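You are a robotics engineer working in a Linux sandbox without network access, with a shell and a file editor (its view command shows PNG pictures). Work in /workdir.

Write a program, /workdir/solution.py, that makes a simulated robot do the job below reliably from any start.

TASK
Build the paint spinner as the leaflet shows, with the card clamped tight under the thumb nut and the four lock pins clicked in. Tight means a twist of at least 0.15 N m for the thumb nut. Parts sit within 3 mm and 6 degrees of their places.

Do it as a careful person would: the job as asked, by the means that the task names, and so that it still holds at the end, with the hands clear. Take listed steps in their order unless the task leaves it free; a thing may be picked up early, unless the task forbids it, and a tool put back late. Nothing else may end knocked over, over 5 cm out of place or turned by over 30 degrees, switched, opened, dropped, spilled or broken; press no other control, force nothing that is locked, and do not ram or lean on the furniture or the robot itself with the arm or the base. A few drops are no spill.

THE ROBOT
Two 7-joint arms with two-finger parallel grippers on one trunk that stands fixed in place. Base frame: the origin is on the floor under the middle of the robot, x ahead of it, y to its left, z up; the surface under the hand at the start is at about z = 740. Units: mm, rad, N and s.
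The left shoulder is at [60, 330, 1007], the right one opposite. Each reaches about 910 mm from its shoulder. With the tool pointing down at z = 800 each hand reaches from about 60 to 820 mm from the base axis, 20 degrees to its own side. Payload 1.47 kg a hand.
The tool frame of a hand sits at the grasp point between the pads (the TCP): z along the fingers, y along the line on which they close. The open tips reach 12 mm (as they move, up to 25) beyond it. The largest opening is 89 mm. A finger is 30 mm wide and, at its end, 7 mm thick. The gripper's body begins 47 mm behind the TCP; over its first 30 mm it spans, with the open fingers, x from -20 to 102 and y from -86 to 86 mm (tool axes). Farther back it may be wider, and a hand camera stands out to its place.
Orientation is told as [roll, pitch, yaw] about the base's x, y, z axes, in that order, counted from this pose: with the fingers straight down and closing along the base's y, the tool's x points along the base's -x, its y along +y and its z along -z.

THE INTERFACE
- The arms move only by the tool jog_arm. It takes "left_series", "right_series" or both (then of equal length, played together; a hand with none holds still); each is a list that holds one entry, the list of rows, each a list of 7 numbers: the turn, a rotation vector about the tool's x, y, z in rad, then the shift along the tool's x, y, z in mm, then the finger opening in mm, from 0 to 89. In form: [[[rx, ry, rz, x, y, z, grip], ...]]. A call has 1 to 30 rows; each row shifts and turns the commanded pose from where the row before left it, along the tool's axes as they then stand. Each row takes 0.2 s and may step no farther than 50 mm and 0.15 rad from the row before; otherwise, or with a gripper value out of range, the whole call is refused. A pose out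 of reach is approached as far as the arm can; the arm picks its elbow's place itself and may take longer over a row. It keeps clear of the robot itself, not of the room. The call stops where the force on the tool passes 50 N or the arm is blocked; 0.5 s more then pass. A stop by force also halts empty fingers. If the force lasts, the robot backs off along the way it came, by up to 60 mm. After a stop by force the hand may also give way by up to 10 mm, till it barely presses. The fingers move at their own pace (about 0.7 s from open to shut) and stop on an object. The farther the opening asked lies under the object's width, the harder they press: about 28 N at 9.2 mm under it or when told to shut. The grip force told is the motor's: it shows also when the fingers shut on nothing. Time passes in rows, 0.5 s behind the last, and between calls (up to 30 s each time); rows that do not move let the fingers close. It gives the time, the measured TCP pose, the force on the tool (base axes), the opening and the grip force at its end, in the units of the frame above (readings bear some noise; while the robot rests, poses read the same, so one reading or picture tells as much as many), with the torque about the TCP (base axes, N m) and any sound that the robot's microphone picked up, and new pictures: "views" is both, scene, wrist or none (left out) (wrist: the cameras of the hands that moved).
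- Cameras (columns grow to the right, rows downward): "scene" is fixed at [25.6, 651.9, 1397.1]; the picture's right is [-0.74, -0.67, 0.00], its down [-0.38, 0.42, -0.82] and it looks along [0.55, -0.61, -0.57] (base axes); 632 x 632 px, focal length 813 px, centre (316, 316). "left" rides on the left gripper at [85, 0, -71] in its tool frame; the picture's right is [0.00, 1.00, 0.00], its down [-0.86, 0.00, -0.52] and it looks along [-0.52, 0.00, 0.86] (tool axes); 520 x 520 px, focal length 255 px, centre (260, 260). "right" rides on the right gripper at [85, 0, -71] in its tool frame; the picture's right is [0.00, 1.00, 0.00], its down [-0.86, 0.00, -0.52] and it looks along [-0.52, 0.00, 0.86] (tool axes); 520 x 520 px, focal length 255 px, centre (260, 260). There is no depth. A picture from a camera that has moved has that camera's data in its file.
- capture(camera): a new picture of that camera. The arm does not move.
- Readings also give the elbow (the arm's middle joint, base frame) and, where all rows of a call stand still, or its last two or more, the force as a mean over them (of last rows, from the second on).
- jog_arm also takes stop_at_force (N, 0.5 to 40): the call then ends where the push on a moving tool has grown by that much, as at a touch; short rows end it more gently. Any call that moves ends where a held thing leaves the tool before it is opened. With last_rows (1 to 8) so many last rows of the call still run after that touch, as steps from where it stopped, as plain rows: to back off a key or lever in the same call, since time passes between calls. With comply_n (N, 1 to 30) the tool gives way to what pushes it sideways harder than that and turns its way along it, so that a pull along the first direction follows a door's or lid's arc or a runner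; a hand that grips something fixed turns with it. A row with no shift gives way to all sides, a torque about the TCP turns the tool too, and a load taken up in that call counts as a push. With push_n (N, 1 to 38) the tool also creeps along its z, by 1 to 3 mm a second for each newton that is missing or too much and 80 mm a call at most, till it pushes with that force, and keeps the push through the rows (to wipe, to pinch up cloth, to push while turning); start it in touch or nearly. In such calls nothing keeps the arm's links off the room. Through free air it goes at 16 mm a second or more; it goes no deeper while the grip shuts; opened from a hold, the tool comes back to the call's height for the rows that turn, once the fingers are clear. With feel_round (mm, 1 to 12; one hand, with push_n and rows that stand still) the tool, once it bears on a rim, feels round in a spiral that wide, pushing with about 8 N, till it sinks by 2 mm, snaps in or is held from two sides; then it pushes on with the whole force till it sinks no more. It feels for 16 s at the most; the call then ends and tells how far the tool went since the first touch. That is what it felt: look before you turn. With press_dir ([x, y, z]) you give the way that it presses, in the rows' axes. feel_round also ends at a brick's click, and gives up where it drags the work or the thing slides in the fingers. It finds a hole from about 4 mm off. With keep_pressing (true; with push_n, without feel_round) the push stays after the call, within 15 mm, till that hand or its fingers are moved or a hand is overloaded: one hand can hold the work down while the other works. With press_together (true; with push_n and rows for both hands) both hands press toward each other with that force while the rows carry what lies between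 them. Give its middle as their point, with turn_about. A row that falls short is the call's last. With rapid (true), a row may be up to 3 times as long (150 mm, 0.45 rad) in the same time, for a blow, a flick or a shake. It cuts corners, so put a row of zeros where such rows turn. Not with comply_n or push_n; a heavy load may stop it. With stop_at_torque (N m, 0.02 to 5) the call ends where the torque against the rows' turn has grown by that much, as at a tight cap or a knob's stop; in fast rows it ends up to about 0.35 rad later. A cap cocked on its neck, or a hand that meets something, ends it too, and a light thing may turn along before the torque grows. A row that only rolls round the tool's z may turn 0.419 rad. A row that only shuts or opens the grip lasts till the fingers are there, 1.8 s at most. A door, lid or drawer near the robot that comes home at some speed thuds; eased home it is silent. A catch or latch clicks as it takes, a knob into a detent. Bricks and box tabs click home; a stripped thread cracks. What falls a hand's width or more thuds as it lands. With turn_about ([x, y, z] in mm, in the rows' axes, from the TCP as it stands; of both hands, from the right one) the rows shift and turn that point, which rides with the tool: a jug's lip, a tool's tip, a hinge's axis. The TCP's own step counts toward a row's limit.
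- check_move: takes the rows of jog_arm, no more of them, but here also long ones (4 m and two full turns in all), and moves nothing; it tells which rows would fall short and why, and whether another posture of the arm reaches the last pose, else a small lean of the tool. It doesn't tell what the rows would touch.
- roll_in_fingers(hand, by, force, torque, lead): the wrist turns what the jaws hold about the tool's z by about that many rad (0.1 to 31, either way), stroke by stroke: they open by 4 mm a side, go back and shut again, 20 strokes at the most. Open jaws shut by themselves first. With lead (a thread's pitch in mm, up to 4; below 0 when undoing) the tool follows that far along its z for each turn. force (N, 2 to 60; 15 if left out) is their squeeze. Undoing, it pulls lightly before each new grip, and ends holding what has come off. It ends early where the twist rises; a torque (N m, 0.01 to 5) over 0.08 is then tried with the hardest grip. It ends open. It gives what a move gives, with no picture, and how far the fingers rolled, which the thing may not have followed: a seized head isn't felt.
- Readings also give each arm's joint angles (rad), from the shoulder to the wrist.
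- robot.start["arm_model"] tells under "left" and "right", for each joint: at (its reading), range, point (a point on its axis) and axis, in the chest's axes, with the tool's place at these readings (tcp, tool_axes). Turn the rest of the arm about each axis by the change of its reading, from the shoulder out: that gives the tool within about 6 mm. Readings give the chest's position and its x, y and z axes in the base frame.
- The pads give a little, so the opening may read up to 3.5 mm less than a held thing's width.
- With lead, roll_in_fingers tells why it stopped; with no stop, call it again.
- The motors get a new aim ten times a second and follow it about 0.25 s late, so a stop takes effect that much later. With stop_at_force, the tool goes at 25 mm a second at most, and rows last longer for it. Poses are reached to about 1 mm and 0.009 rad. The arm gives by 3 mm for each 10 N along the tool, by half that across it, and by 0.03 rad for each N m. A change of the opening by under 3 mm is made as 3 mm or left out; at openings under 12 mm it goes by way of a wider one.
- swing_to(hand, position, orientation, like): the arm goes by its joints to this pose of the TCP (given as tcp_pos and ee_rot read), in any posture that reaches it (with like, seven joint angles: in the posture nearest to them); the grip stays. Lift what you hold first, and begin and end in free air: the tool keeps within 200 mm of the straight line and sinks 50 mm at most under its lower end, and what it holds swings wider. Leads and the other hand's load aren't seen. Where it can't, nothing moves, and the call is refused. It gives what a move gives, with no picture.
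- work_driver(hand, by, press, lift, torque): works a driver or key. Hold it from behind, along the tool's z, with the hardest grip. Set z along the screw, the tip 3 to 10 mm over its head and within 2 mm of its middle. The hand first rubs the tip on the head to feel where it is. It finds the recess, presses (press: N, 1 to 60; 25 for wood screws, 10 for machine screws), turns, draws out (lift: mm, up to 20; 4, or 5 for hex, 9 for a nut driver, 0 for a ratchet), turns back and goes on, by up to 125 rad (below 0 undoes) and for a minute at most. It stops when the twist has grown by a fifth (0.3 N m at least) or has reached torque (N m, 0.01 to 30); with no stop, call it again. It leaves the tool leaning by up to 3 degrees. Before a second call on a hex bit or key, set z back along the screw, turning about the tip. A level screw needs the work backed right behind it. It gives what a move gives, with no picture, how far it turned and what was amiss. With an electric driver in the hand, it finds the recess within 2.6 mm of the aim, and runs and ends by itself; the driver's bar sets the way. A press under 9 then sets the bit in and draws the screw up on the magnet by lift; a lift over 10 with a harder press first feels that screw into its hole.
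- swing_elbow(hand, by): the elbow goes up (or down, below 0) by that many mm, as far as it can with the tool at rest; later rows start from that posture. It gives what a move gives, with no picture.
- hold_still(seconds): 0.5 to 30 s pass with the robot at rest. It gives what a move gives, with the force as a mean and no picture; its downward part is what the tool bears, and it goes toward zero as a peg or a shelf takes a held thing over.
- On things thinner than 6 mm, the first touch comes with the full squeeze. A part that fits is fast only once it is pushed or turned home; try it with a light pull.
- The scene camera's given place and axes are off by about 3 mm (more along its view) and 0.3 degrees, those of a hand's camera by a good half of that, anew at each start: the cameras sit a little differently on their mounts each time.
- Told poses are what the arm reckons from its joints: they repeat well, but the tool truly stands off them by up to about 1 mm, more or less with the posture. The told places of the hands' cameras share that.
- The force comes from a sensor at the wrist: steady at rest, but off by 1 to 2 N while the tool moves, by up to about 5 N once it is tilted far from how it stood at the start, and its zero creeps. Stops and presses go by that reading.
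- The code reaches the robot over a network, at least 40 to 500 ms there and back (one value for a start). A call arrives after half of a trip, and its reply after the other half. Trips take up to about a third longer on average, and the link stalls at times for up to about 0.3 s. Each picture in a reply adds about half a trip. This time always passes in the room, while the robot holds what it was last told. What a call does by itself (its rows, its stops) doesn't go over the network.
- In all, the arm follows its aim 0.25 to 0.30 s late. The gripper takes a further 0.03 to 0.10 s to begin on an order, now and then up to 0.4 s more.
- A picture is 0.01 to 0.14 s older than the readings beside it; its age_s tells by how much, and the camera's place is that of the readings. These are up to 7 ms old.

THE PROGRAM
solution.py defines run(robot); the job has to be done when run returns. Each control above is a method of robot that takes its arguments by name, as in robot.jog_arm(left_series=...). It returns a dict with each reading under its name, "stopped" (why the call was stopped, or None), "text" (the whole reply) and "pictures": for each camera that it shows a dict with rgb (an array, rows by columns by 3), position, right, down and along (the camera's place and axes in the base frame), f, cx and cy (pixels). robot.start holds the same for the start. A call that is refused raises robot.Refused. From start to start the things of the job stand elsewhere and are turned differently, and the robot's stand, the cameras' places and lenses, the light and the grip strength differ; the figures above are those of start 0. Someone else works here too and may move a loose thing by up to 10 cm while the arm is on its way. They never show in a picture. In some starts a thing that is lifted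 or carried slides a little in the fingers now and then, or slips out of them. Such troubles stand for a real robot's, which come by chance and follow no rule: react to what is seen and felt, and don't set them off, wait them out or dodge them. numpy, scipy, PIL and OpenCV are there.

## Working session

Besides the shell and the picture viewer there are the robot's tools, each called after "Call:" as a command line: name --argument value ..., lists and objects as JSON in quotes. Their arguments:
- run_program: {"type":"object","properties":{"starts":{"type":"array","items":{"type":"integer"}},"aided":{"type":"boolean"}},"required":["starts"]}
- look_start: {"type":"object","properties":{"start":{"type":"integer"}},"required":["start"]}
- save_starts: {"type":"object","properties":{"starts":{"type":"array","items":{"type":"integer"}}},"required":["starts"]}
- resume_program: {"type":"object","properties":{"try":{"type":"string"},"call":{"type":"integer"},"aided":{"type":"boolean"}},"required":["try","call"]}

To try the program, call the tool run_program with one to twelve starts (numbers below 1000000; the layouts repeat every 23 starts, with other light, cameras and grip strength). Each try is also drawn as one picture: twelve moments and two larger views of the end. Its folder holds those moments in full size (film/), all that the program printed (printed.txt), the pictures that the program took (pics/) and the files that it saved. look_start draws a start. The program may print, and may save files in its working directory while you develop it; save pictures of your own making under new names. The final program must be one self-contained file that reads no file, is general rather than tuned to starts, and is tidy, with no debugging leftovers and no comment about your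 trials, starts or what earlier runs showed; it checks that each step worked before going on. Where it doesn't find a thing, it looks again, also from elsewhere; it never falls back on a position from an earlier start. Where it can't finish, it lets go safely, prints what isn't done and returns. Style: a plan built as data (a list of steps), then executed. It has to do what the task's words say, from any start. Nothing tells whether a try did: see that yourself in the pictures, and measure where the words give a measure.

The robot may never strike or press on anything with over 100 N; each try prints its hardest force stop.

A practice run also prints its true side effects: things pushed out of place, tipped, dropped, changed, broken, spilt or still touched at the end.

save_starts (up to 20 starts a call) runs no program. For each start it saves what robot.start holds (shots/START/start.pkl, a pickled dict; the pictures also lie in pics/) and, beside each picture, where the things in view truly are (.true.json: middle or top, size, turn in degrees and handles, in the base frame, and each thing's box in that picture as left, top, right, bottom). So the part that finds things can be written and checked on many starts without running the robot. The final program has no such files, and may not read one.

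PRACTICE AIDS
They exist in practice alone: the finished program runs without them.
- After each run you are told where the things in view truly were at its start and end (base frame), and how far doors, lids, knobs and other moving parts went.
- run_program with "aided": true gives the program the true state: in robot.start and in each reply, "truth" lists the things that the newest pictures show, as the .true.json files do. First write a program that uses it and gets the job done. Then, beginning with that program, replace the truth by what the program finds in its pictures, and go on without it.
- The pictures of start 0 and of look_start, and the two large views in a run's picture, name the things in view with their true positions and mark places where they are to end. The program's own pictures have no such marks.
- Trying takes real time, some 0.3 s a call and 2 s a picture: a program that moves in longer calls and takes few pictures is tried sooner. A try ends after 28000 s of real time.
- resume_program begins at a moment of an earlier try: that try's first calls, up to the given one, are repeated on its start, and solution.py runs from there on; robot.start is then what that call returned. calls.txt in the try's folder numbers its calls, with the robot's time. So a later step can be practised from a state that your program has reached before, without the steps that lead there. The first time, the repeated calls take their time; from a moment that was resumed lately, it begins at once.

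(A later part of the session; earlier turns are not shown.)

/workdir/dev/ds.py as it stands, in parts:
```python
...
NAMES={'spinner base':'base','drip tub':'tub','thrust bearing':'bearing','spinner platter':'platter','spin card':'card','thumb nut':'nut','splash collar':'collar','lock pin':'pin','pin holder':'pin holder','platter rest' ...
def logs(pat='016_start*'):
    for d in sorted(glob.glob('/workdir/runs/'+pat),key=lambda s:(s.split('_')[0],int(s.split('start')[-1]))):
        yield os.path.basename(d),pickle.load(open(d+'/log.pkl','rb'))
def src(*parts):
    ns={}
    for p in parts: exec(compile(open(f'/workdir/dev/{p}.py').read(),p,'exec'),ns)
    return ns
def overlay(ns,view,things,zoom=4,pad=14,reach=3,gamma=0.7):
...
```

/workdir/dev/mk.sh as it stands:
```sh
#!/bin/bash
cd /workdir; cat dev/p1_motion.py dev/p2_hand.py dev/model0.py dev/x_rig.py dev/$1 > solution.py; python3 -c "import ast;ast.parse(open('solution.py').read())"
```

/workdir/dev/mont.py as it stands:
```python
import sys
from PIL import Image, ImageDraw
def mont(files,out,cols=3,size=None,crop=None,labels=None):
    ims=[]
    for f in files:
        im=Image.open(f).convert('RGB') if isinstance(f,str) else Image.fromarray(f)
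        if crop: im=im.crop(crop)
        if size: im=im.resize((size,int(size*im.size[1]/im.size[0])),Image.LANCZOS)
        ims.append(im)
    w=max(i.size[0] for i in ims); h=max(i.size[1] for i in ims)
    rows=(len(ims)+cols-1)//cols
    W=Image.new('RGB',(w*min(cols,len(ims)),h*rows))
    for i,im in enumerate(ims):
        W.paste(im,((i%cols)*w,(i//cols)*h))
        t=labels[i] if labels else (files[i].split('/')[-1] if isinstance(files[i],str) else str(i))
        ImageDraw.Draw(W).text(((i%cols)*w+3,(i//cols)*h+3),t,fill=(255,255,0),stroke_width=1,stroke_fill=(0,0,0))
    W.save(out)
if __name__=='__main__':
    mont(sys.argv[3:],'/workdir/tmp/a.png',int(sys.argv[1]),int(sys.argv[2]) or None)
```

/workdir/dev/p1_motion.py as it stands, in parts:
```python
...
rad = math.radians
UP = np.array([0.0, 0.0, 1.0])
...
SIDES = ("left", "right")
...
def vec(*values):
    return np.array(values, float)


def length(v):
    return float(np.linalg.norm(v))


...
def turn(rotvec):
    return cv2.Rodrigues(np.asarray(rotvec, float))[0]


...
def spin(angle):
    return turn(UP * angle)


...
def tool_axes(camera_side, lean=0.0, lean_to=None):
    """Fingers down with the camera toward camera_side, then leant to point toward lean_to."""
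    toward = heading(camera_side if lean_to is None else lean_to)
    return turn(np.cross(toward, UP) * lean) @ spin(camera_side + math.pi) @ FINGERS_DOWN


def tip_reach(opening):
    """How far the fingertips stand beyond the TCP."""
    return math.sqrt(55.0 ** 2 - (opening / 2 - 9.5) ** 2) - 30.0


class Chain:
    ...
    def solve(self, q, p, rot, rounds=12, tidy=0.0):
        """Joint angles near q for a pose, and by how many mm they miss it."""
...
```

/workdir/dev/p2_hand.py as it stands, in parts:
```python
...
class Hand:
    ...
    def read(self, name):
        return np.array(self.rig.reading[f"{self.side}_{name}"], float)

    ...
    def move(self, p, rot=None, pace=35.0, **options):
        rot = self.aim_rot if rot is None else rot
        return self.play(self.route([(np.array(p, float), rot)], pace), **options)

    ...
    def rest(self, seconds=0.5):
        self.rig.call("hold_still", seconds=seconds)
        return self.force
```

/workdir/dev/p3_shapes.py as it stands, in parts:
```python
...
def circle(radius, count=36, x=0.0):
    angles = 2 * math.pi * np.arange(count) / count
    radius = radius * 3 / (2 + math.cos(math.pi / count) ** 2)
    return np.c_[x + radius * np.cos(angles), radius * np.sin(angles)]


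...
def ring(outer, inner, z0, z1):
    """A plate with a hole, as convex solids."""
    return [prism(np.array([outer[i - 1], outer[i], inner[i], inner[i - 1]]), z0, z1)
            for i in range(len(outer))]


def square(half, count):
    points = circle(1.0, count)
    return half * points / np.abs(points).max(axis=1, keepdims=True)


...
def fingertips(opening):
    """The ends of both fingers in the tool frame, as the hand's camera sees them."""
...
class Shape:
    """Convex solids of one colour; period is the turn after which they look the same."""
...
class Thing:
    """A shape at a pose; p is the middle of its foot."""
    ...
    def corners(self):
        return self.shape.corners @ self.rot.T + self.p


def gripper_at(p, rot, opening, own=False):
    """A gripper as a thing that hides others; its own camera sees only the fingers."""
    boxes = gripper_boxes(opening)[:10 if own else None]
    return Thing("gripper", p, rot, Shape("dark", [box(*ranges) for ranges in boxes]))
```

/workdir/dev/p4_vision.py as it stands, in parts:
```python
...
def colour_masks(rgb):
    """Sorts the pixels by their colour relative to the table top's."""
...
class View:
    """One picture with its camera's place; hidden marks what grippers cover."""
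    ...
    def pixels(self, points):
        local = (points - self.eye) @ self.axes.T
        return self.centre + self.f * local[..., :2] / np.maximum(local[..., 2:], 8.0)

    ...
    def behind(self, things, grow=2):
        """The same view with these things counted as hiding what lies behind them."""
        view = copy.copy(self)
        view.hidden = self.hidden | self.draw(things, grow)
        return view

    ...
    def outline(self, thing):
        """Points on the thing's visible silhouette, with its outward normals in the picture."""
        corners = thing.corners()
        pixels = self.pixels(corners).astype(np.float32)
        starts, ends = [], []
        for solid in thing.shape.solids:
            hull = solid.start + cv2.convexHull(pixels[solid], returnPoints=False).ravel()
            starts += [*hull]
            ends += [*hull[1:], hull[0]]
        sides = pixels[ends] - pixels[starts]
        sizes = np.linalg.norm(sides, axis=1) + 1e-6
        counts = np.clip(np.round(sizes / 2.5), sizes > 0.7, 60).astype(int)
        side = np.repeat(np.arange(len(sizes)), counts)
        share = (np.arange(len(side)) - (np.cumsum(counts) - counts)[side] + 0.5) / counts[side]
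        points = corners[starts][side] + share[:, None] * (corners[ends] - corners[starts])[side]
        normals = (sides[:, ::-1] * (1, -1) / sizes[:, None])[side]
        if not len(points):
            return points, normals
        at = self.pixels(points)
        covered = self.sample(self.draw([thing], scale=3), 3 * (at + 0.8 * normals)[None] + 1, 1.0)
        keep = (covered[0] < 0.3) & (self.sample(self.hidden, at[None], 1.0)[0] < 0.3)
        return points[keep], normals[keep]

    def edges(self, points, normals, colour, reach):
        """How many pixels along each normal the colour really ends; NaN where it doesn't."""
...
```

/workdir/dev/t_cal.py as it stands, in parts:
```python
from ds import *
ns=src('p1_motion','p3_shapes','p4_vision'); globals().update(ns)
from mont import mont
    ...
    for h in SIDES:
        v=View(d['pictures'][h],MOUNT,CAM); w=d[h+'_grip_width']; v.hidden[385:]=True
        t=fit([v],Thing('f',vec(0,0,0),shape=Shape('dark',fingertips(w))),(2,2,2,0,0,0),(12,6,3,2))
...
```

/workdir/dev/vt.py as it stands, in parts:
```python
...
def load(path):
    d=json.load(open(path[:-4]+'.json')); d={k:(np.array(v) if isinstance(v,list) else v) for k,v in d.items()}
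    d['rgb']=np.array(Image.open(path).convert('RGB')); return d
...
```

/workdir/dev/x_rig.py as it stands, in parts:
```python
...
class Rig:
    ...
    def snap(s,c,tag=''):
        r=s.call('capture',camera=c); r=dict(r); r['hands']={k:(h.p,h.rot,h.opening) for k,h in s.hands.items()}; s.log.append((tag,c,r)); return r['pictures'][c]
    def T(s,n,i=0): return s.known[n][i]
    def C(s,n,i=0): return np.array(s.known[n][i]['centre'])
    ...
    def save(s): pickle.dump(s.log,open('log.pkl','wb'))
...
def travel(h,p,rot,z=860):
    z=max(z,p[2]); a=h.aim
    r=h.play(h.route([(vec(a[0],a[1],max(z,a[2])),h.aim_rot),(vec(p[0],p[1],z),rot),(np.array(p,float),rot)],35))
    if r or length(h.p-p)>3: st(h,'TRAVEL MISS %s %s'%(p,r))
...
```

View /workdir/tmp/a.png

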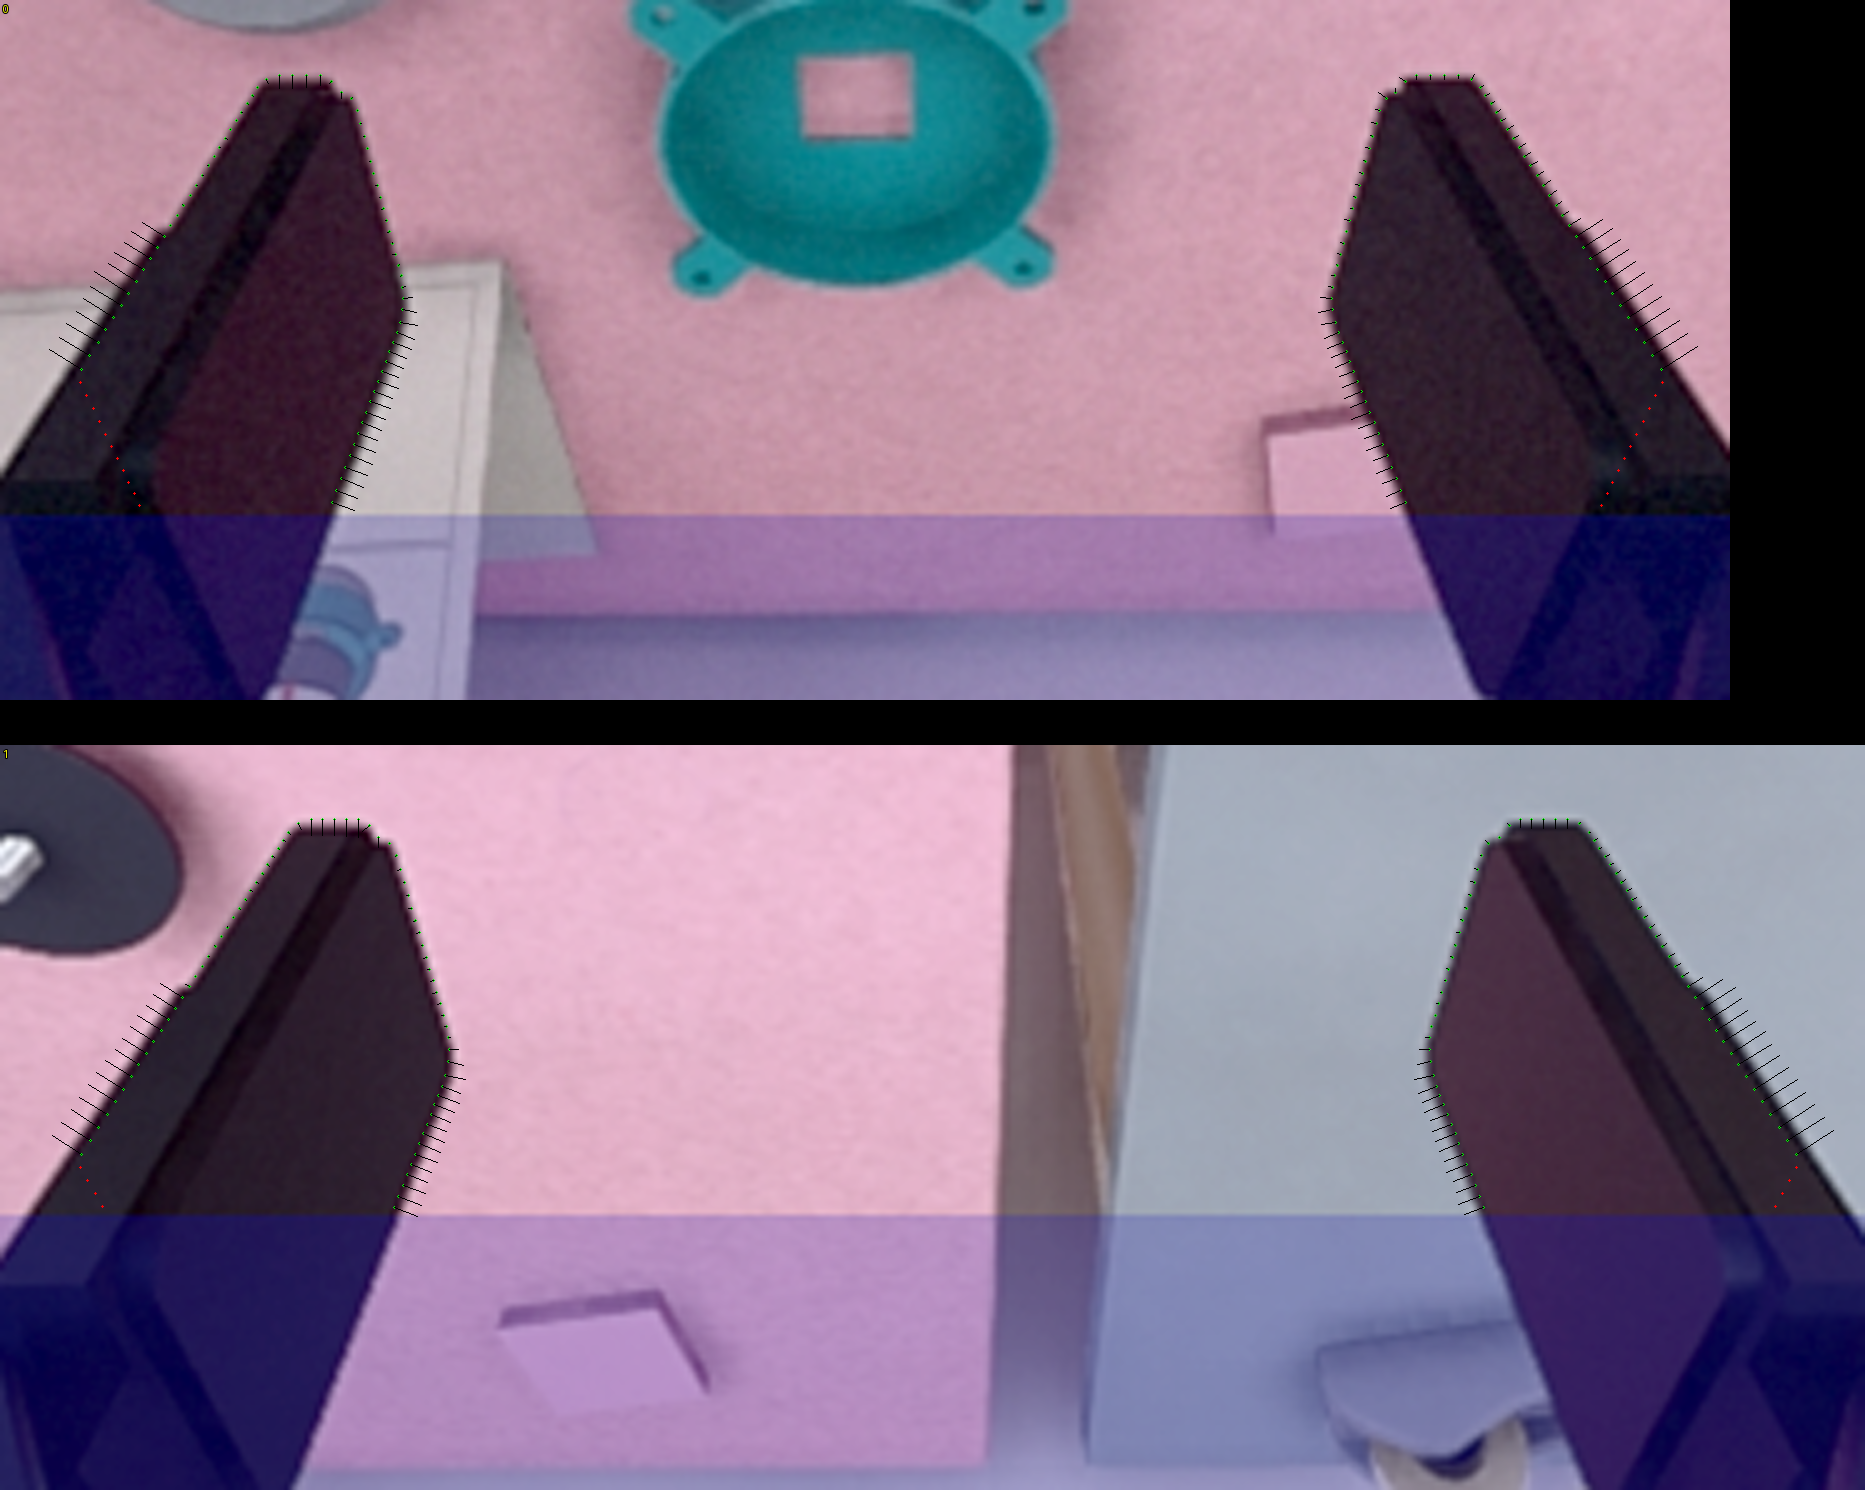

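```bash
cd /workdir && cat > dev/e14.py <<'EOF'
def run(robot):
    g=Rig(robot); L,R=g.hands['left'],g.hands['right']
    for h,s in ((L,1),(R,-1)):
        travel(h,vec(450,s*330,1000),tool_axes(0,rad(30)),1000); h.rest(); g.snap(h.side,'fingers')
    todo=[('drip tub',0),('splash collar',0)]
    if abs(g.C('spinner base')[0]-596)<2: todo+=[(n,0) for n in ('spinner base','thrust bearing','spinner platter','spin card','thumb nut','platter rest','pin holder')]+[('lock pin',3)]
    for k,(n,i) in enumerate(todo):
        c=g.C(n,i); h=L if c[1]>0 else R
        for j,a in enumerate((-140,-70,0,70,140)):
            if k>1 and j%2: continue
            p=vec(c[0],c[1],g.T(n,i)['foot_top_z'][1]+(45 if j%2==0 else 110) if k<2 else max(795,g.T(n,i)['foot_top_z'][1]+25))
            if j==0: travel(h,p+30*UP,tool_axes(rad(a)),880)
            h.move(p,tool_axes(rad(a))); h.rest(1.0); g.snap(h.side,n)
        travel(h,vec(450,330 if h is L else -330,900),tool_axes(0),900)
    g.save()
EOF
dev/mk.sh e14.py
```

```text
(no output)
```

Call:
run_program --starts '[5,7,3,2]' --aided true

```text
start 5: the program ran to its end; ended at 287 s after 129 calls; force stops 0; side effects: none; picture: runs/017_start5/film.png
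truly, at the start (base frame, mm): spinner base middle [596.0, -44.0, 768.0], turned 3.0 degrees; drip tub middle [621.0, 243.0, 755.0], turned 11.0 degrees; thrust bearing middle [383.0, 8.0, 745.0], turned -171.0 degrees; spinner platter middle [443.0, 322.0, 757.0], turned -15.0 degrees; spin card middle [421.0, -261.0, 759.0], turned -79.0 degrees; splash collar middle [624.0, -287.0, 759.0], turned 127.0 degrees; thumb nut middle [393.0, -119.0, 747.0], turned -172.0 degrees; lock pin middle [653.0, 135.0, 747.0], turned 107.0 degrees; lock pin middle [611.0, 138.0, 747.0], turned -177.0 degrees; lock pin middle [379.0, -45.0, 747.0], turned 61.0 degrees; lock pin middle [515.0, -416.0, 747.0], turned -65.0 degrees; platter rest middle [455.0, 125.0, 749.0], turned -90.0 degrees; pin holder middle [455.0, -50.0, 748.0], turned -90.0 degrees; card rest middle [421.0, -261.0, 749.0], turned -79.0 degrees
truly, at the end (base frame, mm): spinner base middle [596.0, -44.0, 768.0], turned 3.0 degrees; drip tub middle [552.0, 260.0, 755.0], turned 10.0 degrees; thrust bearing middle [383.0, 8.0, 745.0], turned -171.0 degrees; spinner platter middle [443.0, 322.0, 757.0], turned -15.0 degrees; spin card middle [421.0, -261.0, 759.0], turned -79.0 degrees; splash collar middle [624.0, -287.0, 759.0], turned 127.0 degrees; thumb nut middle [393.0, -119.0, 747.0], turned -172.0 degrees; lock pin middle [653.0, 135.0, 747.0], turned 107.0 degrees; lock pin middle [611.0, 138.0, 747.0], turned -177.0 degrees; lock pin middle [379.0, -45.0, 747.0], turned 61.0 degrees; lock pin middle [515.0, -416.0, 747.0], turned -65.0 degrees; card rest middle [421.0, -261.0, 749.0], turned -79.0 degrees; platter rest middle [455.0, 125.0, 749.0], turned -90.0 degrees; pin holder middle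 [455.0, -50.0, 748.0], turned -90.0 degrees
TRAVEL MISS [455. 125. 825.] None left p [454.1 124.7 821.4] aim [455. 125. 825.] w 88.8 F [0.  0.3 0.4] T [-0.04  0.01  0.  ] q [ 2.67 -0.26 -2.19  2.31 -0.33  0.7  -1.71] t 210.2
TRAVEL MISS [450. 330. 900.] None left p [449.3 330.6 896.8] aim [450. 330. 900.] w 88.8 F [0.1 0.  0.2] T [0.   0.02 0.01] q [ 1.06 -0.34 -1.03  2.43 -0.36  0.92  0.29] t 235.9
TRAVEL MISS [455. -50. 825.] None right p [455.6 -50.1 820.5] aim [455. -50. 825.] w 88.8 F [-0.6 -0.4  0.3] T [ 0.07 -0.08  0.01] q [-1.85 -0.34  2.45  2.16  0.31  0.74  2.84] t 241.0
TRAVEL MISS [ 450. -330.  900.] None right p [ 450.8 -330.5  896.2] aim [ 450. -330.  900.] w 88.8 F [-0.4 -0.2  0.3] T [ 0.03 -0.06 -0.01] q [-2.38  0.23  2.4   2.43 -0.19  0.89  0.14] t 261.6
TRAVEL MISS [ 515. -416.  825.] None right p [ 516.  -416.7  819.9] aim [ 515. -416.  825.] w 88.8 F [-0.7 -0.6  0.2] T [ 0.09 -0.11 -0.01] q [-2.58 -0.29  2.38  2.24  0.3   0.72  2.04] t 266.6
TRAVEL MISS [ 450. -330.  900.] None right p [ 450.4 -330.2  895.1] aim [ 450. -330.  900.] w 88.8 F [-0.5 -0.5  0.3] T [ 0.07 -0.08  0.  ] q [-2.48  0.21  2.49  2.44 -0.17  0.88  0.13] t 287.0

start 7: the program ran to its end; ended at 76 s after 40 calls; force stops 0; side effects: none; picture: runs/017_start7/film.png
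truly, at the start (base frame, mm): spinner base middle [602.0, 65.0, 768.0], turned -91.0 degrees; drip tub middle [653.0, 231.0, 755.0], turned -14.0 degrees; thrust bearing middle [705.0, 466.0, 745.0], turned -11.0 degrees; spinner platter middle [487.0, 481.0, 757.0], turned -53.0 degrees; spin card middle [457.0, -68.0, 759.0], turned -88.0 degrees; splash collar middle [612.0, -118.0, 759.0], turned -84.0 degrees; thumb nut middle [376.0, -63.0, 747.0], turned 11.0 degrees; lock pin middle [520.0, 173.0, 747.0], turned 25.0 degrees; lock pin middle [425.0, -268.0, 747.0], turned -21.0 degrees; lock pin middle [484.0, -220.0, 747.0], turned -46.0 degrees; lock pin middle [720.0, -18.0, 747.0], turned -54.0 degrees; card rest middle [457.0, -68.0, 749.0], turned -88.0 degrees; platter rest middle [455.0, 275.0, 749.0], turned -90.0 degrees; pin holder middle [455.0, 100.0, 748.0], turned -90.0 degrees
truly, at the end (base frame, mm): spinner base middle [602.0, 65.0, 768.0], turned -91.0 degrees; drip tub middle [653.0, 231.0, 755.0], turned -14.0 degrees; thrust bearing middle [705.0, 466.0, 745.0], turned -11.0 degrees; spinner platter middle [487.0, 481.0, 757.0], turned -53.0 degrees; spin card middle [457.0, -68.0, 759.0], turned -88.0 degrees; splash collar middle [612.0, -118.0, 759.0], turned -84.0 degrees; thumb nut middle [376.0, -63.0, 747.0], turned 11.0 degrees; lock pin middle [520.0, 173.0, 747.0], turned 25.0 degrees; lock pin middle [425.0, -268.0, 747.0], turned -21.0 degrees; lock pin middle [484.0, -220.0, 747.0], turned -46.0 degrees; platter rest middle [455.0, 275.0, 749.0], turned -90.0 degrees; pin holder middle [455.0, 100.0, 748.0], turned -90.0 degrees; card rest middle [457.0, -68.0, 749.0], turned -88.0 degrees; spinner leaflet middle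 [866.0, 187.0, 873.0], turned -91.0 degrees

start 3: the program ran to its end; ended at 76 s after 40 calls; force stops 0; side effects: none; picture: runs/017_start3/film.png
truly, at the start (base frame, mm): spinner base middle [607.0, 115.0, 768.0], turned -11.0 degrees; drip tub middle [703.0, 304.0, 755.0], turned 2.0 degrees; thrust bearing middle [575.0, 447.0, 745.0], turned 50.0 degrees; spinner platter middle [499.0, 383.0, 757.0], turned 90.0 degrees; spin card middle [475.0, -138.0, 759.0], turned -118.0 degrees; splash collar middle [658.0, -142.0, 759.0], turned -32.0 degrees; thumb nut middle [526.0, -66.0, 747.0], turned -161.0 degrees; lock pin middle [383.0, 213.0, 747.0], turned 134.0 degrees; lock pin middle [368.0, -270.0, 747.0], turned 7.0 degrees; lock pin middle [708.0, 107.0, 747.0], turned -7.0 degrees; lock pin middle [393.0, 87.0, 747.0], turned -147.0 degrees; platter rest middle [455.0, 225.0, 749.0], turned -90.0 degrees; card rest middle [475.0, -138.0, 749.0], turned -118.0 degrees; pin holder middle [455.0, 50.0, 748.0], turned -90.0 degrees
truly, at the end (base frame, mm): spinner base middle [607.0, 115.0, 768.0], turned -11.0 degrees; drip tub middle [703.0, 304.0, 755.0], turned 2.0 degrees; spinner platter middle [499.0, 383.0, 757.0], turned 90.0 degrees; spin card middle [475.0, -138.0, 759.0], turned -118.0 degrees; splash collar middle [658.0, -142.0, 759.0], turned -32.0 degrees; thumb nut middle [526.0, -66.0, 747.0], turned -161.0 degrees; lock pin middle [383.0, 213.0, 747.0], turned 134.0 degrees; lock pin middle [368.0, -270.0, 747.0], turned 7.0 degrees; lock pin middle [708.0, 107.0, 747.0], turned -7.0 degrees; lock pin middle [393.0, 87.0, 747.0], turned -147.0 degrees; platter rest middle [455.0, 225.0,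 749.0], turned -90.0 degrees; card rest middle [475.0, -138.0, 749.0], turned -118.0 degrees; pin holder middle [455.0, 50.0, 748.0], turned -90.0 degrees

start 2: the program ran to its end; ended at 84 s after 40 calls; force stops 0; side effects: none; picture: runs/017_start2/film.png
truly, at the start (base frame, mm): spinner base middle [683.0, -37.0, 768.0], turned 179.0 degrees; drip tub middle [650.0, 194.0, 755.0], turned 92.0 degrees; thrust bearing middle [451.0, -145.0, 745.0], turned 70.0 degrees; spinner platter middle [457.0, 127.0, 758.0], turned -112.0 degrees; spin card middle [494.0, -241.0, 759.0], turned -87.0 degrees; splash collar middle [577.0, -412.0, 759.0], turned -48.0 degrees; thumb nut middle [664.0, -144.0, 747.0], turned 18.0 degrees; lock pin middle [457.0, 295.0, 747.0], turned 97.0 degrees; lock pin middle [591.0, -152.0, 747.0], turned -16.0 degrees; lock pin middle [419.0, -99.0, 747.0], turned 8.0 degrees; lock pin middle [615.0, -213.0, 747.0], turned 2.0 degrees; platter rest middle [505.0, 125.0, 749.0], turned -90.0 degrees; pin holder middle [505.0, -50.0, 748.0], turned -90.0 degrees; card rest middle [494.0, -241.0, 749.0], turned -87.0 degrees
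truly, at the end (base frame, mm): spinner base middle [683.0, -37.0, 768.0], turned 179.0 degrees; drip tub middle [650.0, 194.0, 755.0], turned 92.0 degrees; thrust bearing middle [451.0, -145.0, 745.0], turned 70.0 degrees; spinner platter middle [457.0, 127.0, 758.0], turned -112.0 degrees; spin card middle [494.0, -241.0, 759.0], turned -87.0 degrees; splash collar middle [577.0, -412.0, 759.0], turned -48.0 degrees; thumb nut middle [664.0, -144.0, 747.0], turned 18.0 degrees; lock pin middle [457.0, 295.0, 747.0], turned 97.0 degrees; lock pin middle [419.0, -99.0, 747.0], turned 8.0 degrees; lock pin middle [615.0, -213.0, 747.0], turned 2.0 degrees; card rest middle [494.0, -241.0, 749.0], turned -87.0 degrees; platter rest middle [505.0, 125.0, 749.0], turned -90.0 degrees; pin holder middle [505.0, -50.0, 748.0], turned -90.0 degrees
```

```bash
cd /workdir/dev && cat > ba.py <<'EOF'
from ds import *
from scipy.optimize import least_squares
ns=src('p1_motion','p3_shapes')
exec(open('p4_vision.py').read().replace("        return points[keep], normals[keep]","        self.last=(np.array(starts)[side][keep],np.array(ends)[side][keep],share[keep])\n        return points[keep], normals[keep]"),ns)
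globals().update(ns)
from mont import mont
MOUNT=vec(85.1,0,-71.4); a=math.asin(0.5172); CAM=np.array([[0,1,0],[-math.cos(a),0,-math.sin(a)],[-math.sin(a),0,math.cos(a)]])
def mkview(r,h):
    p,R,w=r['hands'][h]; v=View(r['pictures'][h],p+R@MOUNT,CAM@R.T); v.tool=(p,R); v.f0=v.f
    v.hidden[435:]=True; return v.behind([gripper_at(p,R,w,True)],5)
def setcam(v,c):
    p,R=v.tool; v.eye=p+R@(MOUNT+c[:3]); v.axes=CAM@turn(c[3:6]/1000).T@R.T; v.f=v.f0*(1+c[6]/1000)
def adjust(groups,cams,dims,make,free_cam=True,sig=None,reaches=(8,5,3,2,2)):
    """groups: list of [views, camkey, pose6(x,y,z,rx,ry,yaw), kind]"""
    keys=list(cams); names=list(dims)
    x=np.r_[np.concatenate([g[2] for g in groups]),np.concatenate([cams[k] for k in keys]),[dims[n] for n in names]]; x0=x.copy()
    s=np.r_[np.tile([20,20,0.7,0.002,0.002,0.3],len(groups)),np.tile([2,2,2,3,3,3,0.01] if free_cam is True else [2,2,2,3,3,3,20] if free_cam else [1e-3]*7,len(keys)),[(sig or {}).get(n,2.0) for n in names]]
    def state(x):
        d=dict(zip(names,x[len(x)-len(names):])); T=[]; sh={}
        for i,g in enumerate(groups):
            q=x[6*i:6*i+6]; j=6*len(groups)+7*keys.index(g[1])
            for v in g[0]: setcam(v,x[j:j+7])
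            if g[3] not in sh: sh[g[3]]=make(g[3],d)
            T.append(Thing(g[3],q[:3],turn([q[3],q[4],0])@spin(q[5]),sh[g[3]]))
        return T,d
    for reach in reaches:
        T,d=state(x); obs=[]
        for t,g in zip(T,groups):
            o=[]
            for v in g[0]:
                P,N=v.outline(t); m=v.edges(P,N,t.shape.colour,reach); ok=~np.isnan(m)
                o.append(([a[ok] for a in v.last],N[ok],(v.pixels(P)*N).sum(1)[ok]+m[ok]))
            obs.append(o)
        def res(x):
            T,d=state(x); out=[]
            for t,g,o in zip(T,groups,obs):
                C=t.corners()
                for v,((a,b,sh),N,m) in zip(g[0],o):
                    out.append((v.pixels(C[a]+sh[:,None]*(C[b]-C[a]))*N).sum(1)-m)
            return np.concatenate(out)
        r0=res(x); J=np.stack([(res(x+np.eye(len(x))[i]*s[i]*1e-3)-r0)/1e-3 for i in range(len(x))],1); st=np.zeros(len(x))
        for wd in (reach/2,reach/4,reach/6,reach/6):
            w=1/(1+((r0+J@st)/wd)**2); st=np.linalg.solve(J.T@(J*w[:,None])+0.5*np.eye(len(x)),-J.T@(r0*w)-0.5*(x-x0)/s)
        x=x+st*s
    T,d=state(x); r=res(x)
    for i,g in enumerate(groups): g[2]=x[6*i:6*i+6]
    for i,k in enumerate(keys): cams[k]=x[6*len(groups)+7*i:][:7]
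    dims.update(d); print('n',len(r),'mad',np.median(np.abs(r)).round(3),'out',(np.abs(r)>1).mean().round(3))
    return T
def group(L,name,key):
    S=[(c,r) for t,c,r in L if t==name]; h=S[0][0]
    hp=S[0][1]['hands'][h][0]
    t=min([t for t in S[-1][1]['truth'] if t['name']==name],key=lambda t:length(np.array(t['centre'][:2])-hp[:2]))
    V=[mkview(r,h) for c,r in S if any(u['centre']==t['centre'] for u in r['truth'])]
    return [V,(key,h),vec(*t['centre'][:2],t['foot_top_z'][0],0,0,rad(t['yaw'])),NAMES[name]]
def lugs2(d,z0,z1,k):
    tip,w,c,hr,R=d['tip'],d['w'],d['ch'],d['hr'+k],d['R']
    half=np.array([[tip,0],[tip,w-c],[tip-d['ch2'],w],[80,w],[64,w],[64,4.5]],float)
    outer=np.vstack([half,[[64,0]],half[:0:-1]*(1,-1)])
    return [s@spin(rad(a)).T for a in (45,135,225,315) for s in ring(outer,circle(hr,12,R),z0,z1)]
def make(kind,d):
    if kind=='tub': return Shape('teal',ring(circle(d['t_ro'],48),circle(62,48),0,d['t_h'])+lugs2(d,d['t_l0'],d['t_h'],'t')+ring(circle(63,24),square(d['sq'],24),0,d['t_f']),QUARTER)
    if kind=='collar': return Shape('yellow',ring(circle(d['c_ro'],48),circle(d['c_ri'],48),d['c_l0'],d['c_h'])+lugs2(d,d['c_l0'],d['c_l1'],'c')+ring(circle(61.8,48),circle(d['c_si'],48),0,d['c_sh']),QUARTER)
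if __name__=='__main__':
    G=[]
    for name,L in logs('017*'):
        G+=[group(L,n,name[-1]) for n in ('drip tub','splash collar')]
    cams={g[1]:np.zeros(7) for g in G}; truth=[g[2].copy() for g in G]
    dims=dict(tip=90,w=9.5,ch=5,ch2=5,hrt=3.2,hrc=3.2,R=80,t_ro=65,t_h=30,t_l0=25,sq=18.5,t_f=3,c_ro=65,c_ri=62,c_l0=5,c_l1=10,c_h=39,c_si=58.5,c_sh=8)
    for free in (True,2):
        T=adjust(G,cams,dims,make,free,reaches=(8,5,3,2,2) if free is True else (2,2))
        print({k:round(float(v),2) for k,v in dims.items()})
        for g,t in zip(G,truth): print(g[1],len(g[0]),cams[g[1]],(g[2]-t)*(1,1,1,1000,1000,57))
        if free is True: pickle.dump((cams,dims),open('../tmp/ba.pkl','wb'))
    mont([overlay(ns,G[i][0][j],[T[i]],800) for i in (0,1) for j in (0,2)],'/workdir/tmp/a.png',2)
EOF
time python3 ba.py
```

```text
n 19370 mad 0.292 out 0.119
{'tip': 91.26, 'w': 10.97, 'ch': 6.15, 'ch2': 5.6, 'hrt': 3.31, 'hrc': 3.15, 'R': 80.81, 't_ro': 66.09, 't_h': 28.13, 't_l0': 22.15, 'sq': 18.81, 't_f': 2.42, 'c_ro': 66.32, 'c_ri': 62.69, 'c_l0': 5.6, 'c_l1': 8.59, 'c_h': 37.66, 'c_si': 59.38, 'c_sh': 4.28}
('2', 'left') 5 [ 4.53 -2.1   0.04 -0.07  3.41  0.14 -0.  ] [-0.24 -0.29  0.16  1.33 -2.06  0.15]
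('2', 'right') 5 [-0.52 -1.7   2.33  1.82 -1.39  0.08 -0.  ] [-0.34 -0.18  0.18 -0.1  -2.3  -0.44]
('3', 'left') 5 [-0.21 -0.95 -2.29 -2.71  2.79  0.2  -0.  ] [ 0.57 -1.38  0.03  0.05 -1.69  0.32]
('3', 'right') 5 [ 1.88 -1.46 -1.    0.17 -2.95  0.28 -0.  ] [ 0.02  0.2  -0.16  0.02 -2.88  0.2 ]
('5', 'left') 5 [-0.96 -0.1   2.25  0.43 -5.47  0.59  0.  ] [ 0.4   0.41  0.32  1.66 -1.37  0.16]
('5', 'right') 5 [ 3.86 -1.21 -3.15 -0.44 -1.83  0.11 -0.  ] [-0.5  -1.29 -0.37 -0.95 -0.28 -0.16]
('7', 'left') 5 [ 0.29 -1.32  1.66 -2.26 -3.44  0.31 -0.  ] [ 1.02 -0.25  0.21 -1.97 -2.65  0.44]
('7', 'right') 5 [ 1.95  0.07  1.83  3.33  2.4   0.05 -0.  ] [ 0.53 -0.16  0.07 -0.03 -2.22 -0.5 ]
n 19373 mad 0.29 out 0.117
{'tip': 91.56, 'w': 10.96, 'ch': 6.12, 'ch2': 5.56, 'hrt': 3.34, 'hrc': 3.18, 'R': 81.09, 't_ro': 66.35, 't_h': 28.36, 't_l0': 22.15, 'sq': 18.9, 't_f': 2.51, 'c_ro': 66.55, 'c_ri': 62.97, 'c_l0': 5.07, 'c_l1': 8.41, 'c_h': 37.64, 'c_si': 59.61, 'c_sh': 2.14}
('2', 'left') 5 [ 4.56 -2.15  0.09 -0.18  2.56 -0.1  -6.03] [-0.21 -0.29  0.29  1.65 -2.51  0.17]
('2', 'right') 5 [ -0.51  -1.69   3.51   2.1   -4.43  -0.17 -10.42] [-0.33 -0.18  0.25 -0.12 -2.79 -0.42]
('3', 'left') 5 [-0.18 -0.94 -2.46 -2.69  1.88  0.16 -6.  ] [ 0.61 -1.36  0.34  0.33 -2.72  0.31]
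('3', 'right') 5 [ 2.15 -1.49 -0.51  0.05 -5.25  0.3  -5.37] [ 0.02  0.19 -0.15 -0.08 -3.36  0.2 ]
('5', 'left') 5 [-0.58 -0.08  1.73  0.27 -6.14  1.12 -0.61] [ 0.14  0.5   0.29  2.49 -1.77  0.15]
('5', 'right') 5 [ 4.06 -1.25 -2.59 -0.56 -4.04 -0.   -6.2 ] [-0.48 -1.3  -0.29 -1.11 -0.6  -0.16]
('7', 'left') 5 [ 0.49 -1.36  1.64 -2.48 -4.69  0.37 -4.37] [ 1.04 -0.27  0.21 -2.35 -3.38  0.43]
('7', 'right') 5 [ 2.11  0.07  2.61  3.31  0.05  0.12 -6.95] [ 0.55 -0.16  0.04 -0.01 -2.63 -0.51]
real	0m9.750s
user	0m10.533s
sys	0m0.308s
```

View /workdir/tmp/a.png

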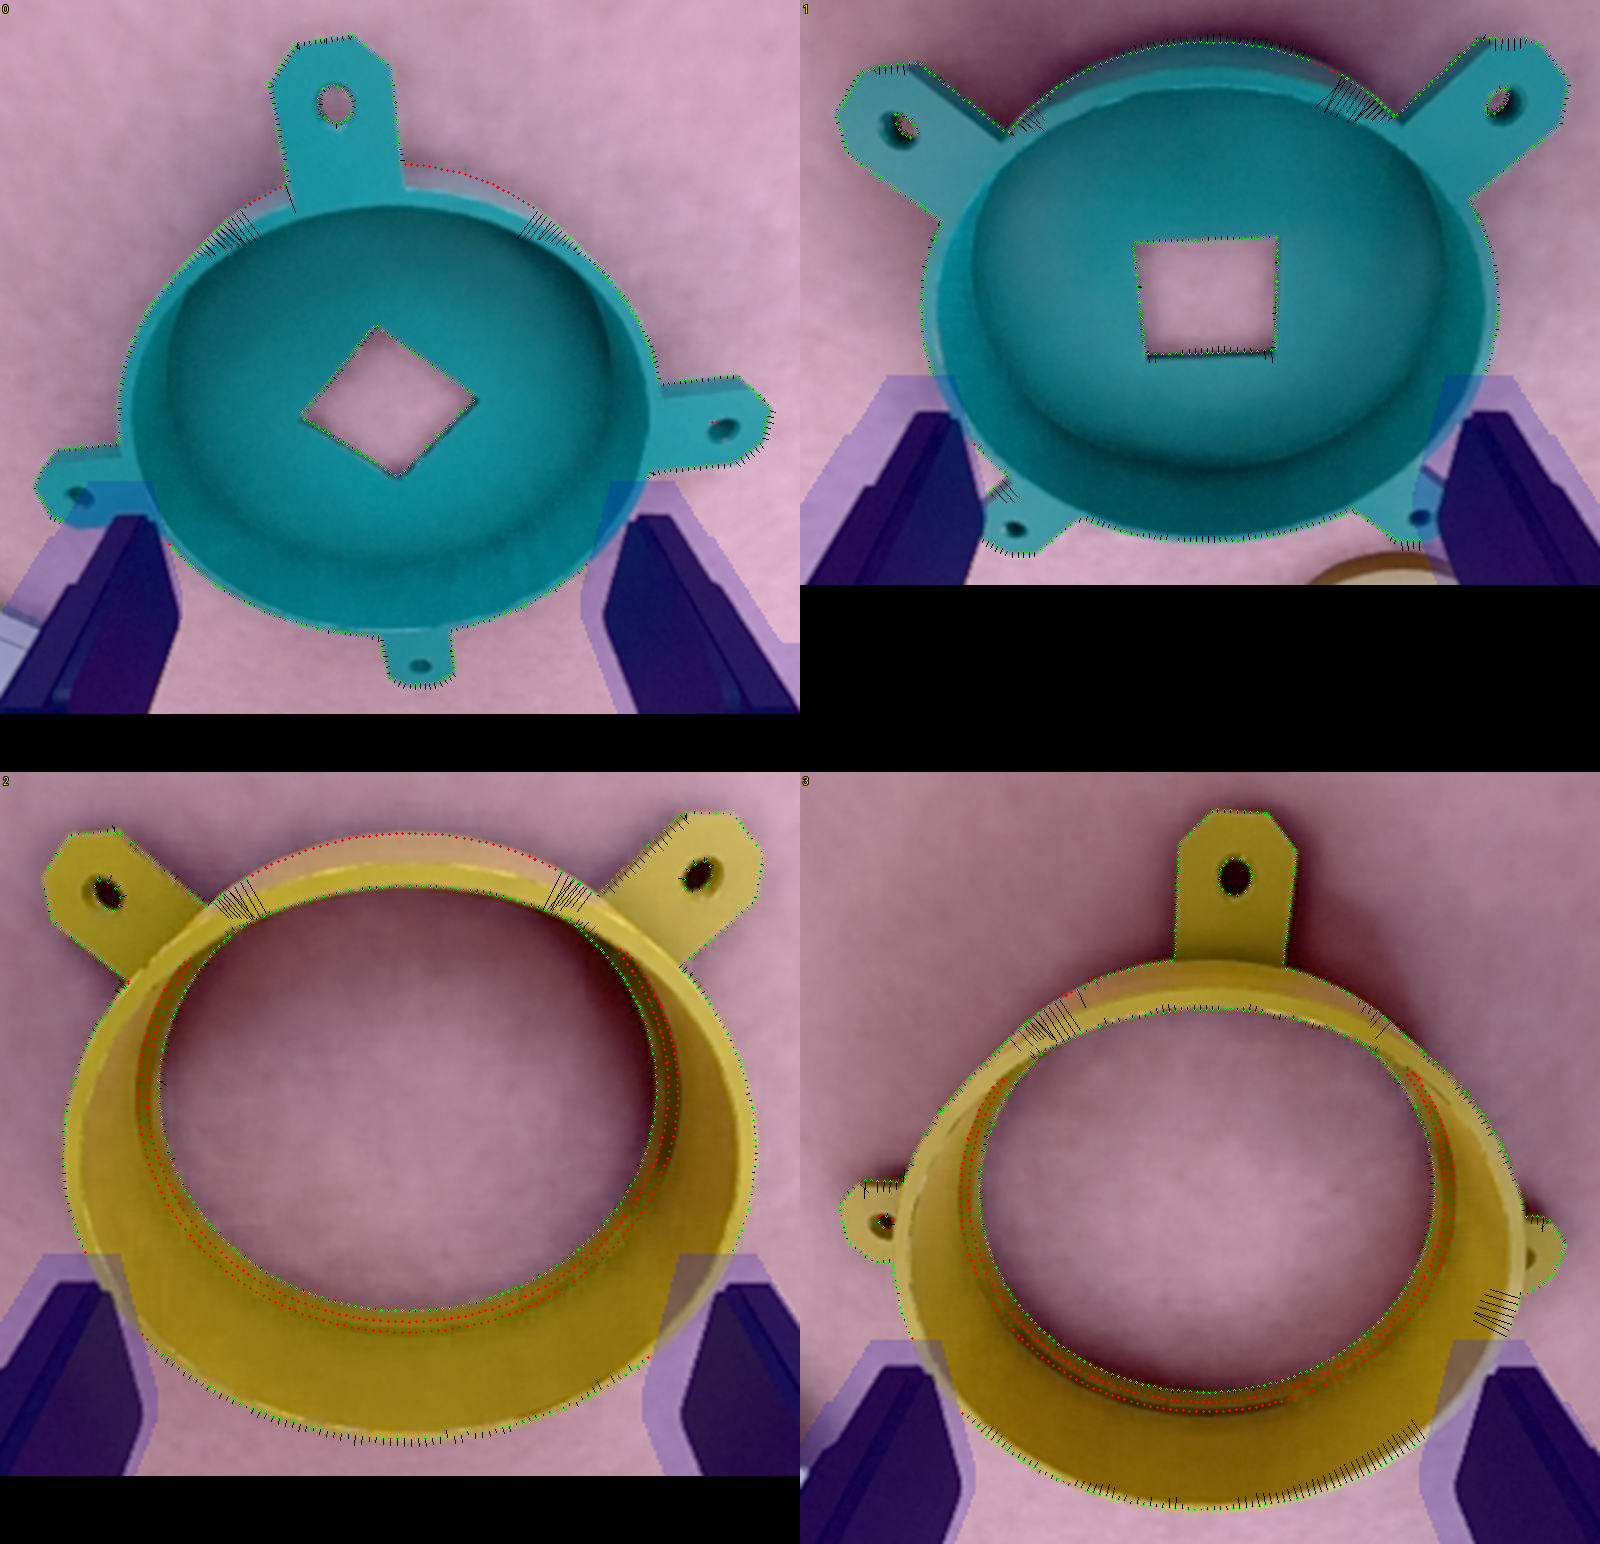

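```bash
cd /workdir/dev && cat > t_dist.py <<'EOF'
from ba import *
for s in range(12):
    d=pickle.load(open(f'../shots/{s}/start.pkl','rb'))
    for h in SIDES:
        im=d['pictures'][h]['rgb'].astype(np.float32); m=colour_masks(im)['table']
        pink=cv2.GaussianBlur((im[...,0]+im[...,2]-2*im[...,1]),(0,0),1)
        gy=pink[2:]-pink[:-2]; row=np.argmax(np.median(gy[60:260],1))+60
        X=[];Y=[]
        for x in range(5,515,6):
            g=gy[row-6:row+7,x-2:x+3].mean(1); k=np.argmax(g)
            if 1<k<11 and g[k]>10: X.append((x-259.5)/255); Y.append(row-6+k+0.5*(g[k-1]-g[k+1])/(g[k-1]-2*g[k]+g[k+1]))
        X=np.array(X);Y=np.array(Y); w=np.ones(len(X))
        for _ in range(5): c=np.polyfit(X,Y,2,w=w); w=1/(1+((Y-np.polyval(c,X))/0.3)**2)
        print(s,h,row,len(X),'k1 %.4f'%(c[0]/(row-259.5)),'sag',round(c[0],2),end=' | ')
    print()
EOF
python3 t_dist.py
```

```text
0 left 129 85 k1 0.0021 sag -0.27 | 0 right 143 85 k1 0.0007 sag -0.08 | 
1 left 158 85 k1 0.0033 sag -0.33 | 1 right 140 82 k1 -0.0005 sag 0.06 | 
2 left 123 85 k1 0.0002 sag -0.02 | 2 right 109 82 k1 -0.0008 sag 0.11 | 
3 left 173 7 k1 15.5430 sag -1344.47 | 3 right 91 85 k1 -0.0004 sag 0.07 | 
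4 left 135 46 k1 -0.0060 sag 0.75 | 4 right 141 81 k1 0.0003 sag -0.03 | 
5 left 63 85 k1 0.0014 sag -0.28 | 5 right 115 83 k1 -0.0020 sag 0.29 | 
6 left 123 85 k1 0.0020 sag -0.28 | 6 right 130 85 k1 -0.0013 sag 0.17 | 
7 left 103 85 k1 0.0003 sag -0.05 | 7 right 93 85 k1 0.0007 sag -0.11 | 
8 left 184 85 k1 -0.0014 sag 0.11 | 8 right 174 84 k1 0.0003 sag -0.03 | 
9 left 101 85 k1 -0.0004 sag 0.06 | 9 right 91 85 k1 0.0005 sag -0.08 | 
10 left 128 85 k1 0.0030 sag -0.4 | 10 right 147 85 k1 0.0022 sag -0.24 | 
11 left 127 85 k1 0.0018 sag -0.23 | 11 right 138 85 k1 0.0024 sag -0.29 | 
```

```bash
cd /workdir/dev && python3 - <<'EOF'
s=open('ba.py').read()
s=s.replace("s=np.r_[np.tile([20,20,0.7,0.002,0.002,0.3],len(groups)),","s=np.r_[np.concatenate([[1e-7]*6 if g[3].startswith('fing') else [20,20,0.5,0.002,0.002,0.3] for g in groups]),")
s=s.replace("[2,2,2,3,3,3,0.01] if free_cam is True else [2,2,2,3,3,3,20] if free_cam else [1e-3]*7","[1.6,1,1.9,2,2,2,1e-7] if free_cam is True else [2,2,2,3,3,3,20] if free_cam else [1e-7]*7")
s=s.replace("(res(x+np.eye(len(x))[i]*s[i]*1e-3)-r0)/1e-3 for i","(res(x+np.eye(len(x))[i]*s[i]*1e-3)-r0)/1e-3 if s[i]>1e-6 else 0*r0 for i")
s=s.replace("+0.5*np.eye(len(x)),-J.T@(r0*w)-0.5*(x-x0)/s)","+3*np.eye(len(x)),-J.T@(r0*w)-3*(x-xp)/s)")
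s=s.replace("x0=x.copy()","xp=x.copy(); xp[6*len(groups):len(x)-len(names)]*=(free_cam is False)")
s=s[:s.index("if __name__")]
s=s.replace("def make(kind,d):","""def make(kind,d):
    if kind.startswith('fing'):
        w=float(kind[4:]); end,gap=tip_reach(w)+d['f_end'],w/2+d['f_gap']
        def plate(half,top,y0,y1,r):
            edge=[(half,end-26),(half,top-r),(half-0.3*r,top-0.3*r),(half-r,top)]
            return np.array([(s*x,y,z) for x,z in edge for s in (1,-1) for y in (y0,y1)])
        f=[plate(d['f_half'],end,gap+d['f_pad'],gap+d['f_th'],d['f_r']),plate(d['f_phalf'],end-d['f_pend'],gap,gap+d['f_pad'],d['f_pr']),box(-8,d['f_bx'],gap+3,gap+13,end-26,end-d['f_bz'])]
        return Shape('dark',[a*(1,s,1) for a in f for s in (1,-1)])""")
open('ba.py','w').write(s)
EOF
cat > t_ba1.py <<'EOF'
from ba import *
G=[]
for name,L in logs('017*'):
    G+=[group(L,n,name[-1]) for n in ('drip tub','splash collar')]
cams,dims=pickle.load(open('../tmp/ba.pkl','rb')); truth=[g[2].copy() for g in G]
for s in range(23):
    d=pickle.load(open(f'../shots/{s}/start.pkl','rb'))
    for h in SIDES:
        v=View(d['pictures'][h],MOUNT,CAM); w=d[h+'_grip_width']; v.hidden[372:]=True; v.tool=(vec(0,0,0),np.eye(3)); v.f0=v.f
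        t=fit([v],Thing('f',vec(0,0,0),shape=Shape('dark',fingertips(w))),(2,2,2,0,0,0),(12,6,3,2))
        cams.setdefault((str(s),h),np.r_[-(t.p-(1.34,0,-1.76)),0,0,0,0]); G.append([[v],(str(s),h),np.zeros(6),'fing%.1f'%w])
dims.update(t_h=30,c_h=39,t_l0=24,c_l0=5,c_l1=10,c_sh=7,f_end=-1.5,f_gap=0,f_half=15,f_pad=1.8,f_th=6.5,f_r=3,f_phalf=14.3,f_pend=1,f_pr=3,f_bx=8,f_bz=8)
T=adjust(G,cams,dims,make,True,sig=dict(t_h=0.15,c_h=0.15,c_sh=1e-7,f_half=0.3),reaches=(6,4,2,2,2))
print({k:round(float(v),2) for k,v in dims.items()})
for g,t in zip(G,truth): print(g[1],len(g[0]),cams[g[1]],(g[2]-t)*(1,1,1,1000,1000,57))
print(np.mean(list(cams.values()),0),np.std(list(cams.values()),0))
pickle.dump((cams,dims),open('../tmp/ba2.pkl','wb'))
mont([overlay(ns,G[i][0][0],[T[i]],5) for i in (10,13)],'/workdir/tmp/a.png',1)
EOF
time python3 t_ba1.py
```

```text
n 28429 mad 0.228 out 0.102
{'tip': 91.44, 'w': 10.97, 'ch': 6.14, 'ch2': 5.59, 'hrt': 3.32, 'hrc': 3.17, 'R': 80.98, 't_ro': 66.2, 't_h': 29.77, 't_l0': 23.65, 'sq': 19.16, 't_f': 4.66, 'c_ro': 66.4, 'c_ri': 62.84, 'c_l0': 6.02, 'c_l1': 9.23, 'c_h': 38.56, 'c_si': 59.77, 'c_sh': 7.0, 'f_end': -1.51, 'f_gap': 2.27, 'f_half': 15.23, 'f_pad': -1.7, 'f_th': 5.22, 'f_r': 1.73, 'f_phalf': 15.29, 'f_pend': -0.02, 'f_pr': 2.83, 'f_bx': 6.12, 'f_bz': 7.86}
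('2', 'left') 5 [ 4.81 -1.97 -2.06  0.16  2.7   1.16  0.  ] [-0.27 -0.29  0.53  0.61 -0.86  0.1 ]
('2', 'right') 5 [-0.43 -1.78  1.38  1.21 -0.65  0.44  0.  ] [-0.36 -0.18  0.15 -0.1  -1.32 -0.47]
('3', 'left') 5 [ 0.11 -0.84 -3.67 -2.29  1.68  1.1   0.  ] [ 0.55 -1.38 -0.27  0.05 -0.77  0.28]
('3', 'right') 5 [ 1.83 -1.4  -2.36  0.62 -1.46  0.16  0.  ] [ 0.01  0.21  0.14  0.06 -1.77  0.21]
('5', 'left') 5 [-0.94 -0.1   0.65  0.41 -3.59 -0.35  0.  ] [ 0.19  0.47 -0.04  0.96 -0.16  0.2 ]
('5', 'right') 5 [ 3.92 -1.2  -3.84 -0.36 -0.89  0.24  0.  ] [-0.52 -1.3  -0.74 -0.66  0.19 -0.16]
('7', 'left') 5 [ 0.18 -1.17 -0.6  -1.54 -1.42  0.9   0.  ] [ 1.02 -0.25  0.46 -1.42 -1.37  0.41]
('7', 'right') 5 [ 2.05 -0.15  0.6   2.17  2.82 -0.27  0.  ] [ 0.51 -0.17  0.38  0.04 -1.4  -0.48]
[ 0.15 -0.23  0.18 -0.02  0.05  0.14  0.  ] [1.61 0.84 1.97 0.7  0.9  0.5  0.  ]
real	0m27.505s
user	0m30.893s
sys	0m1.446s
```

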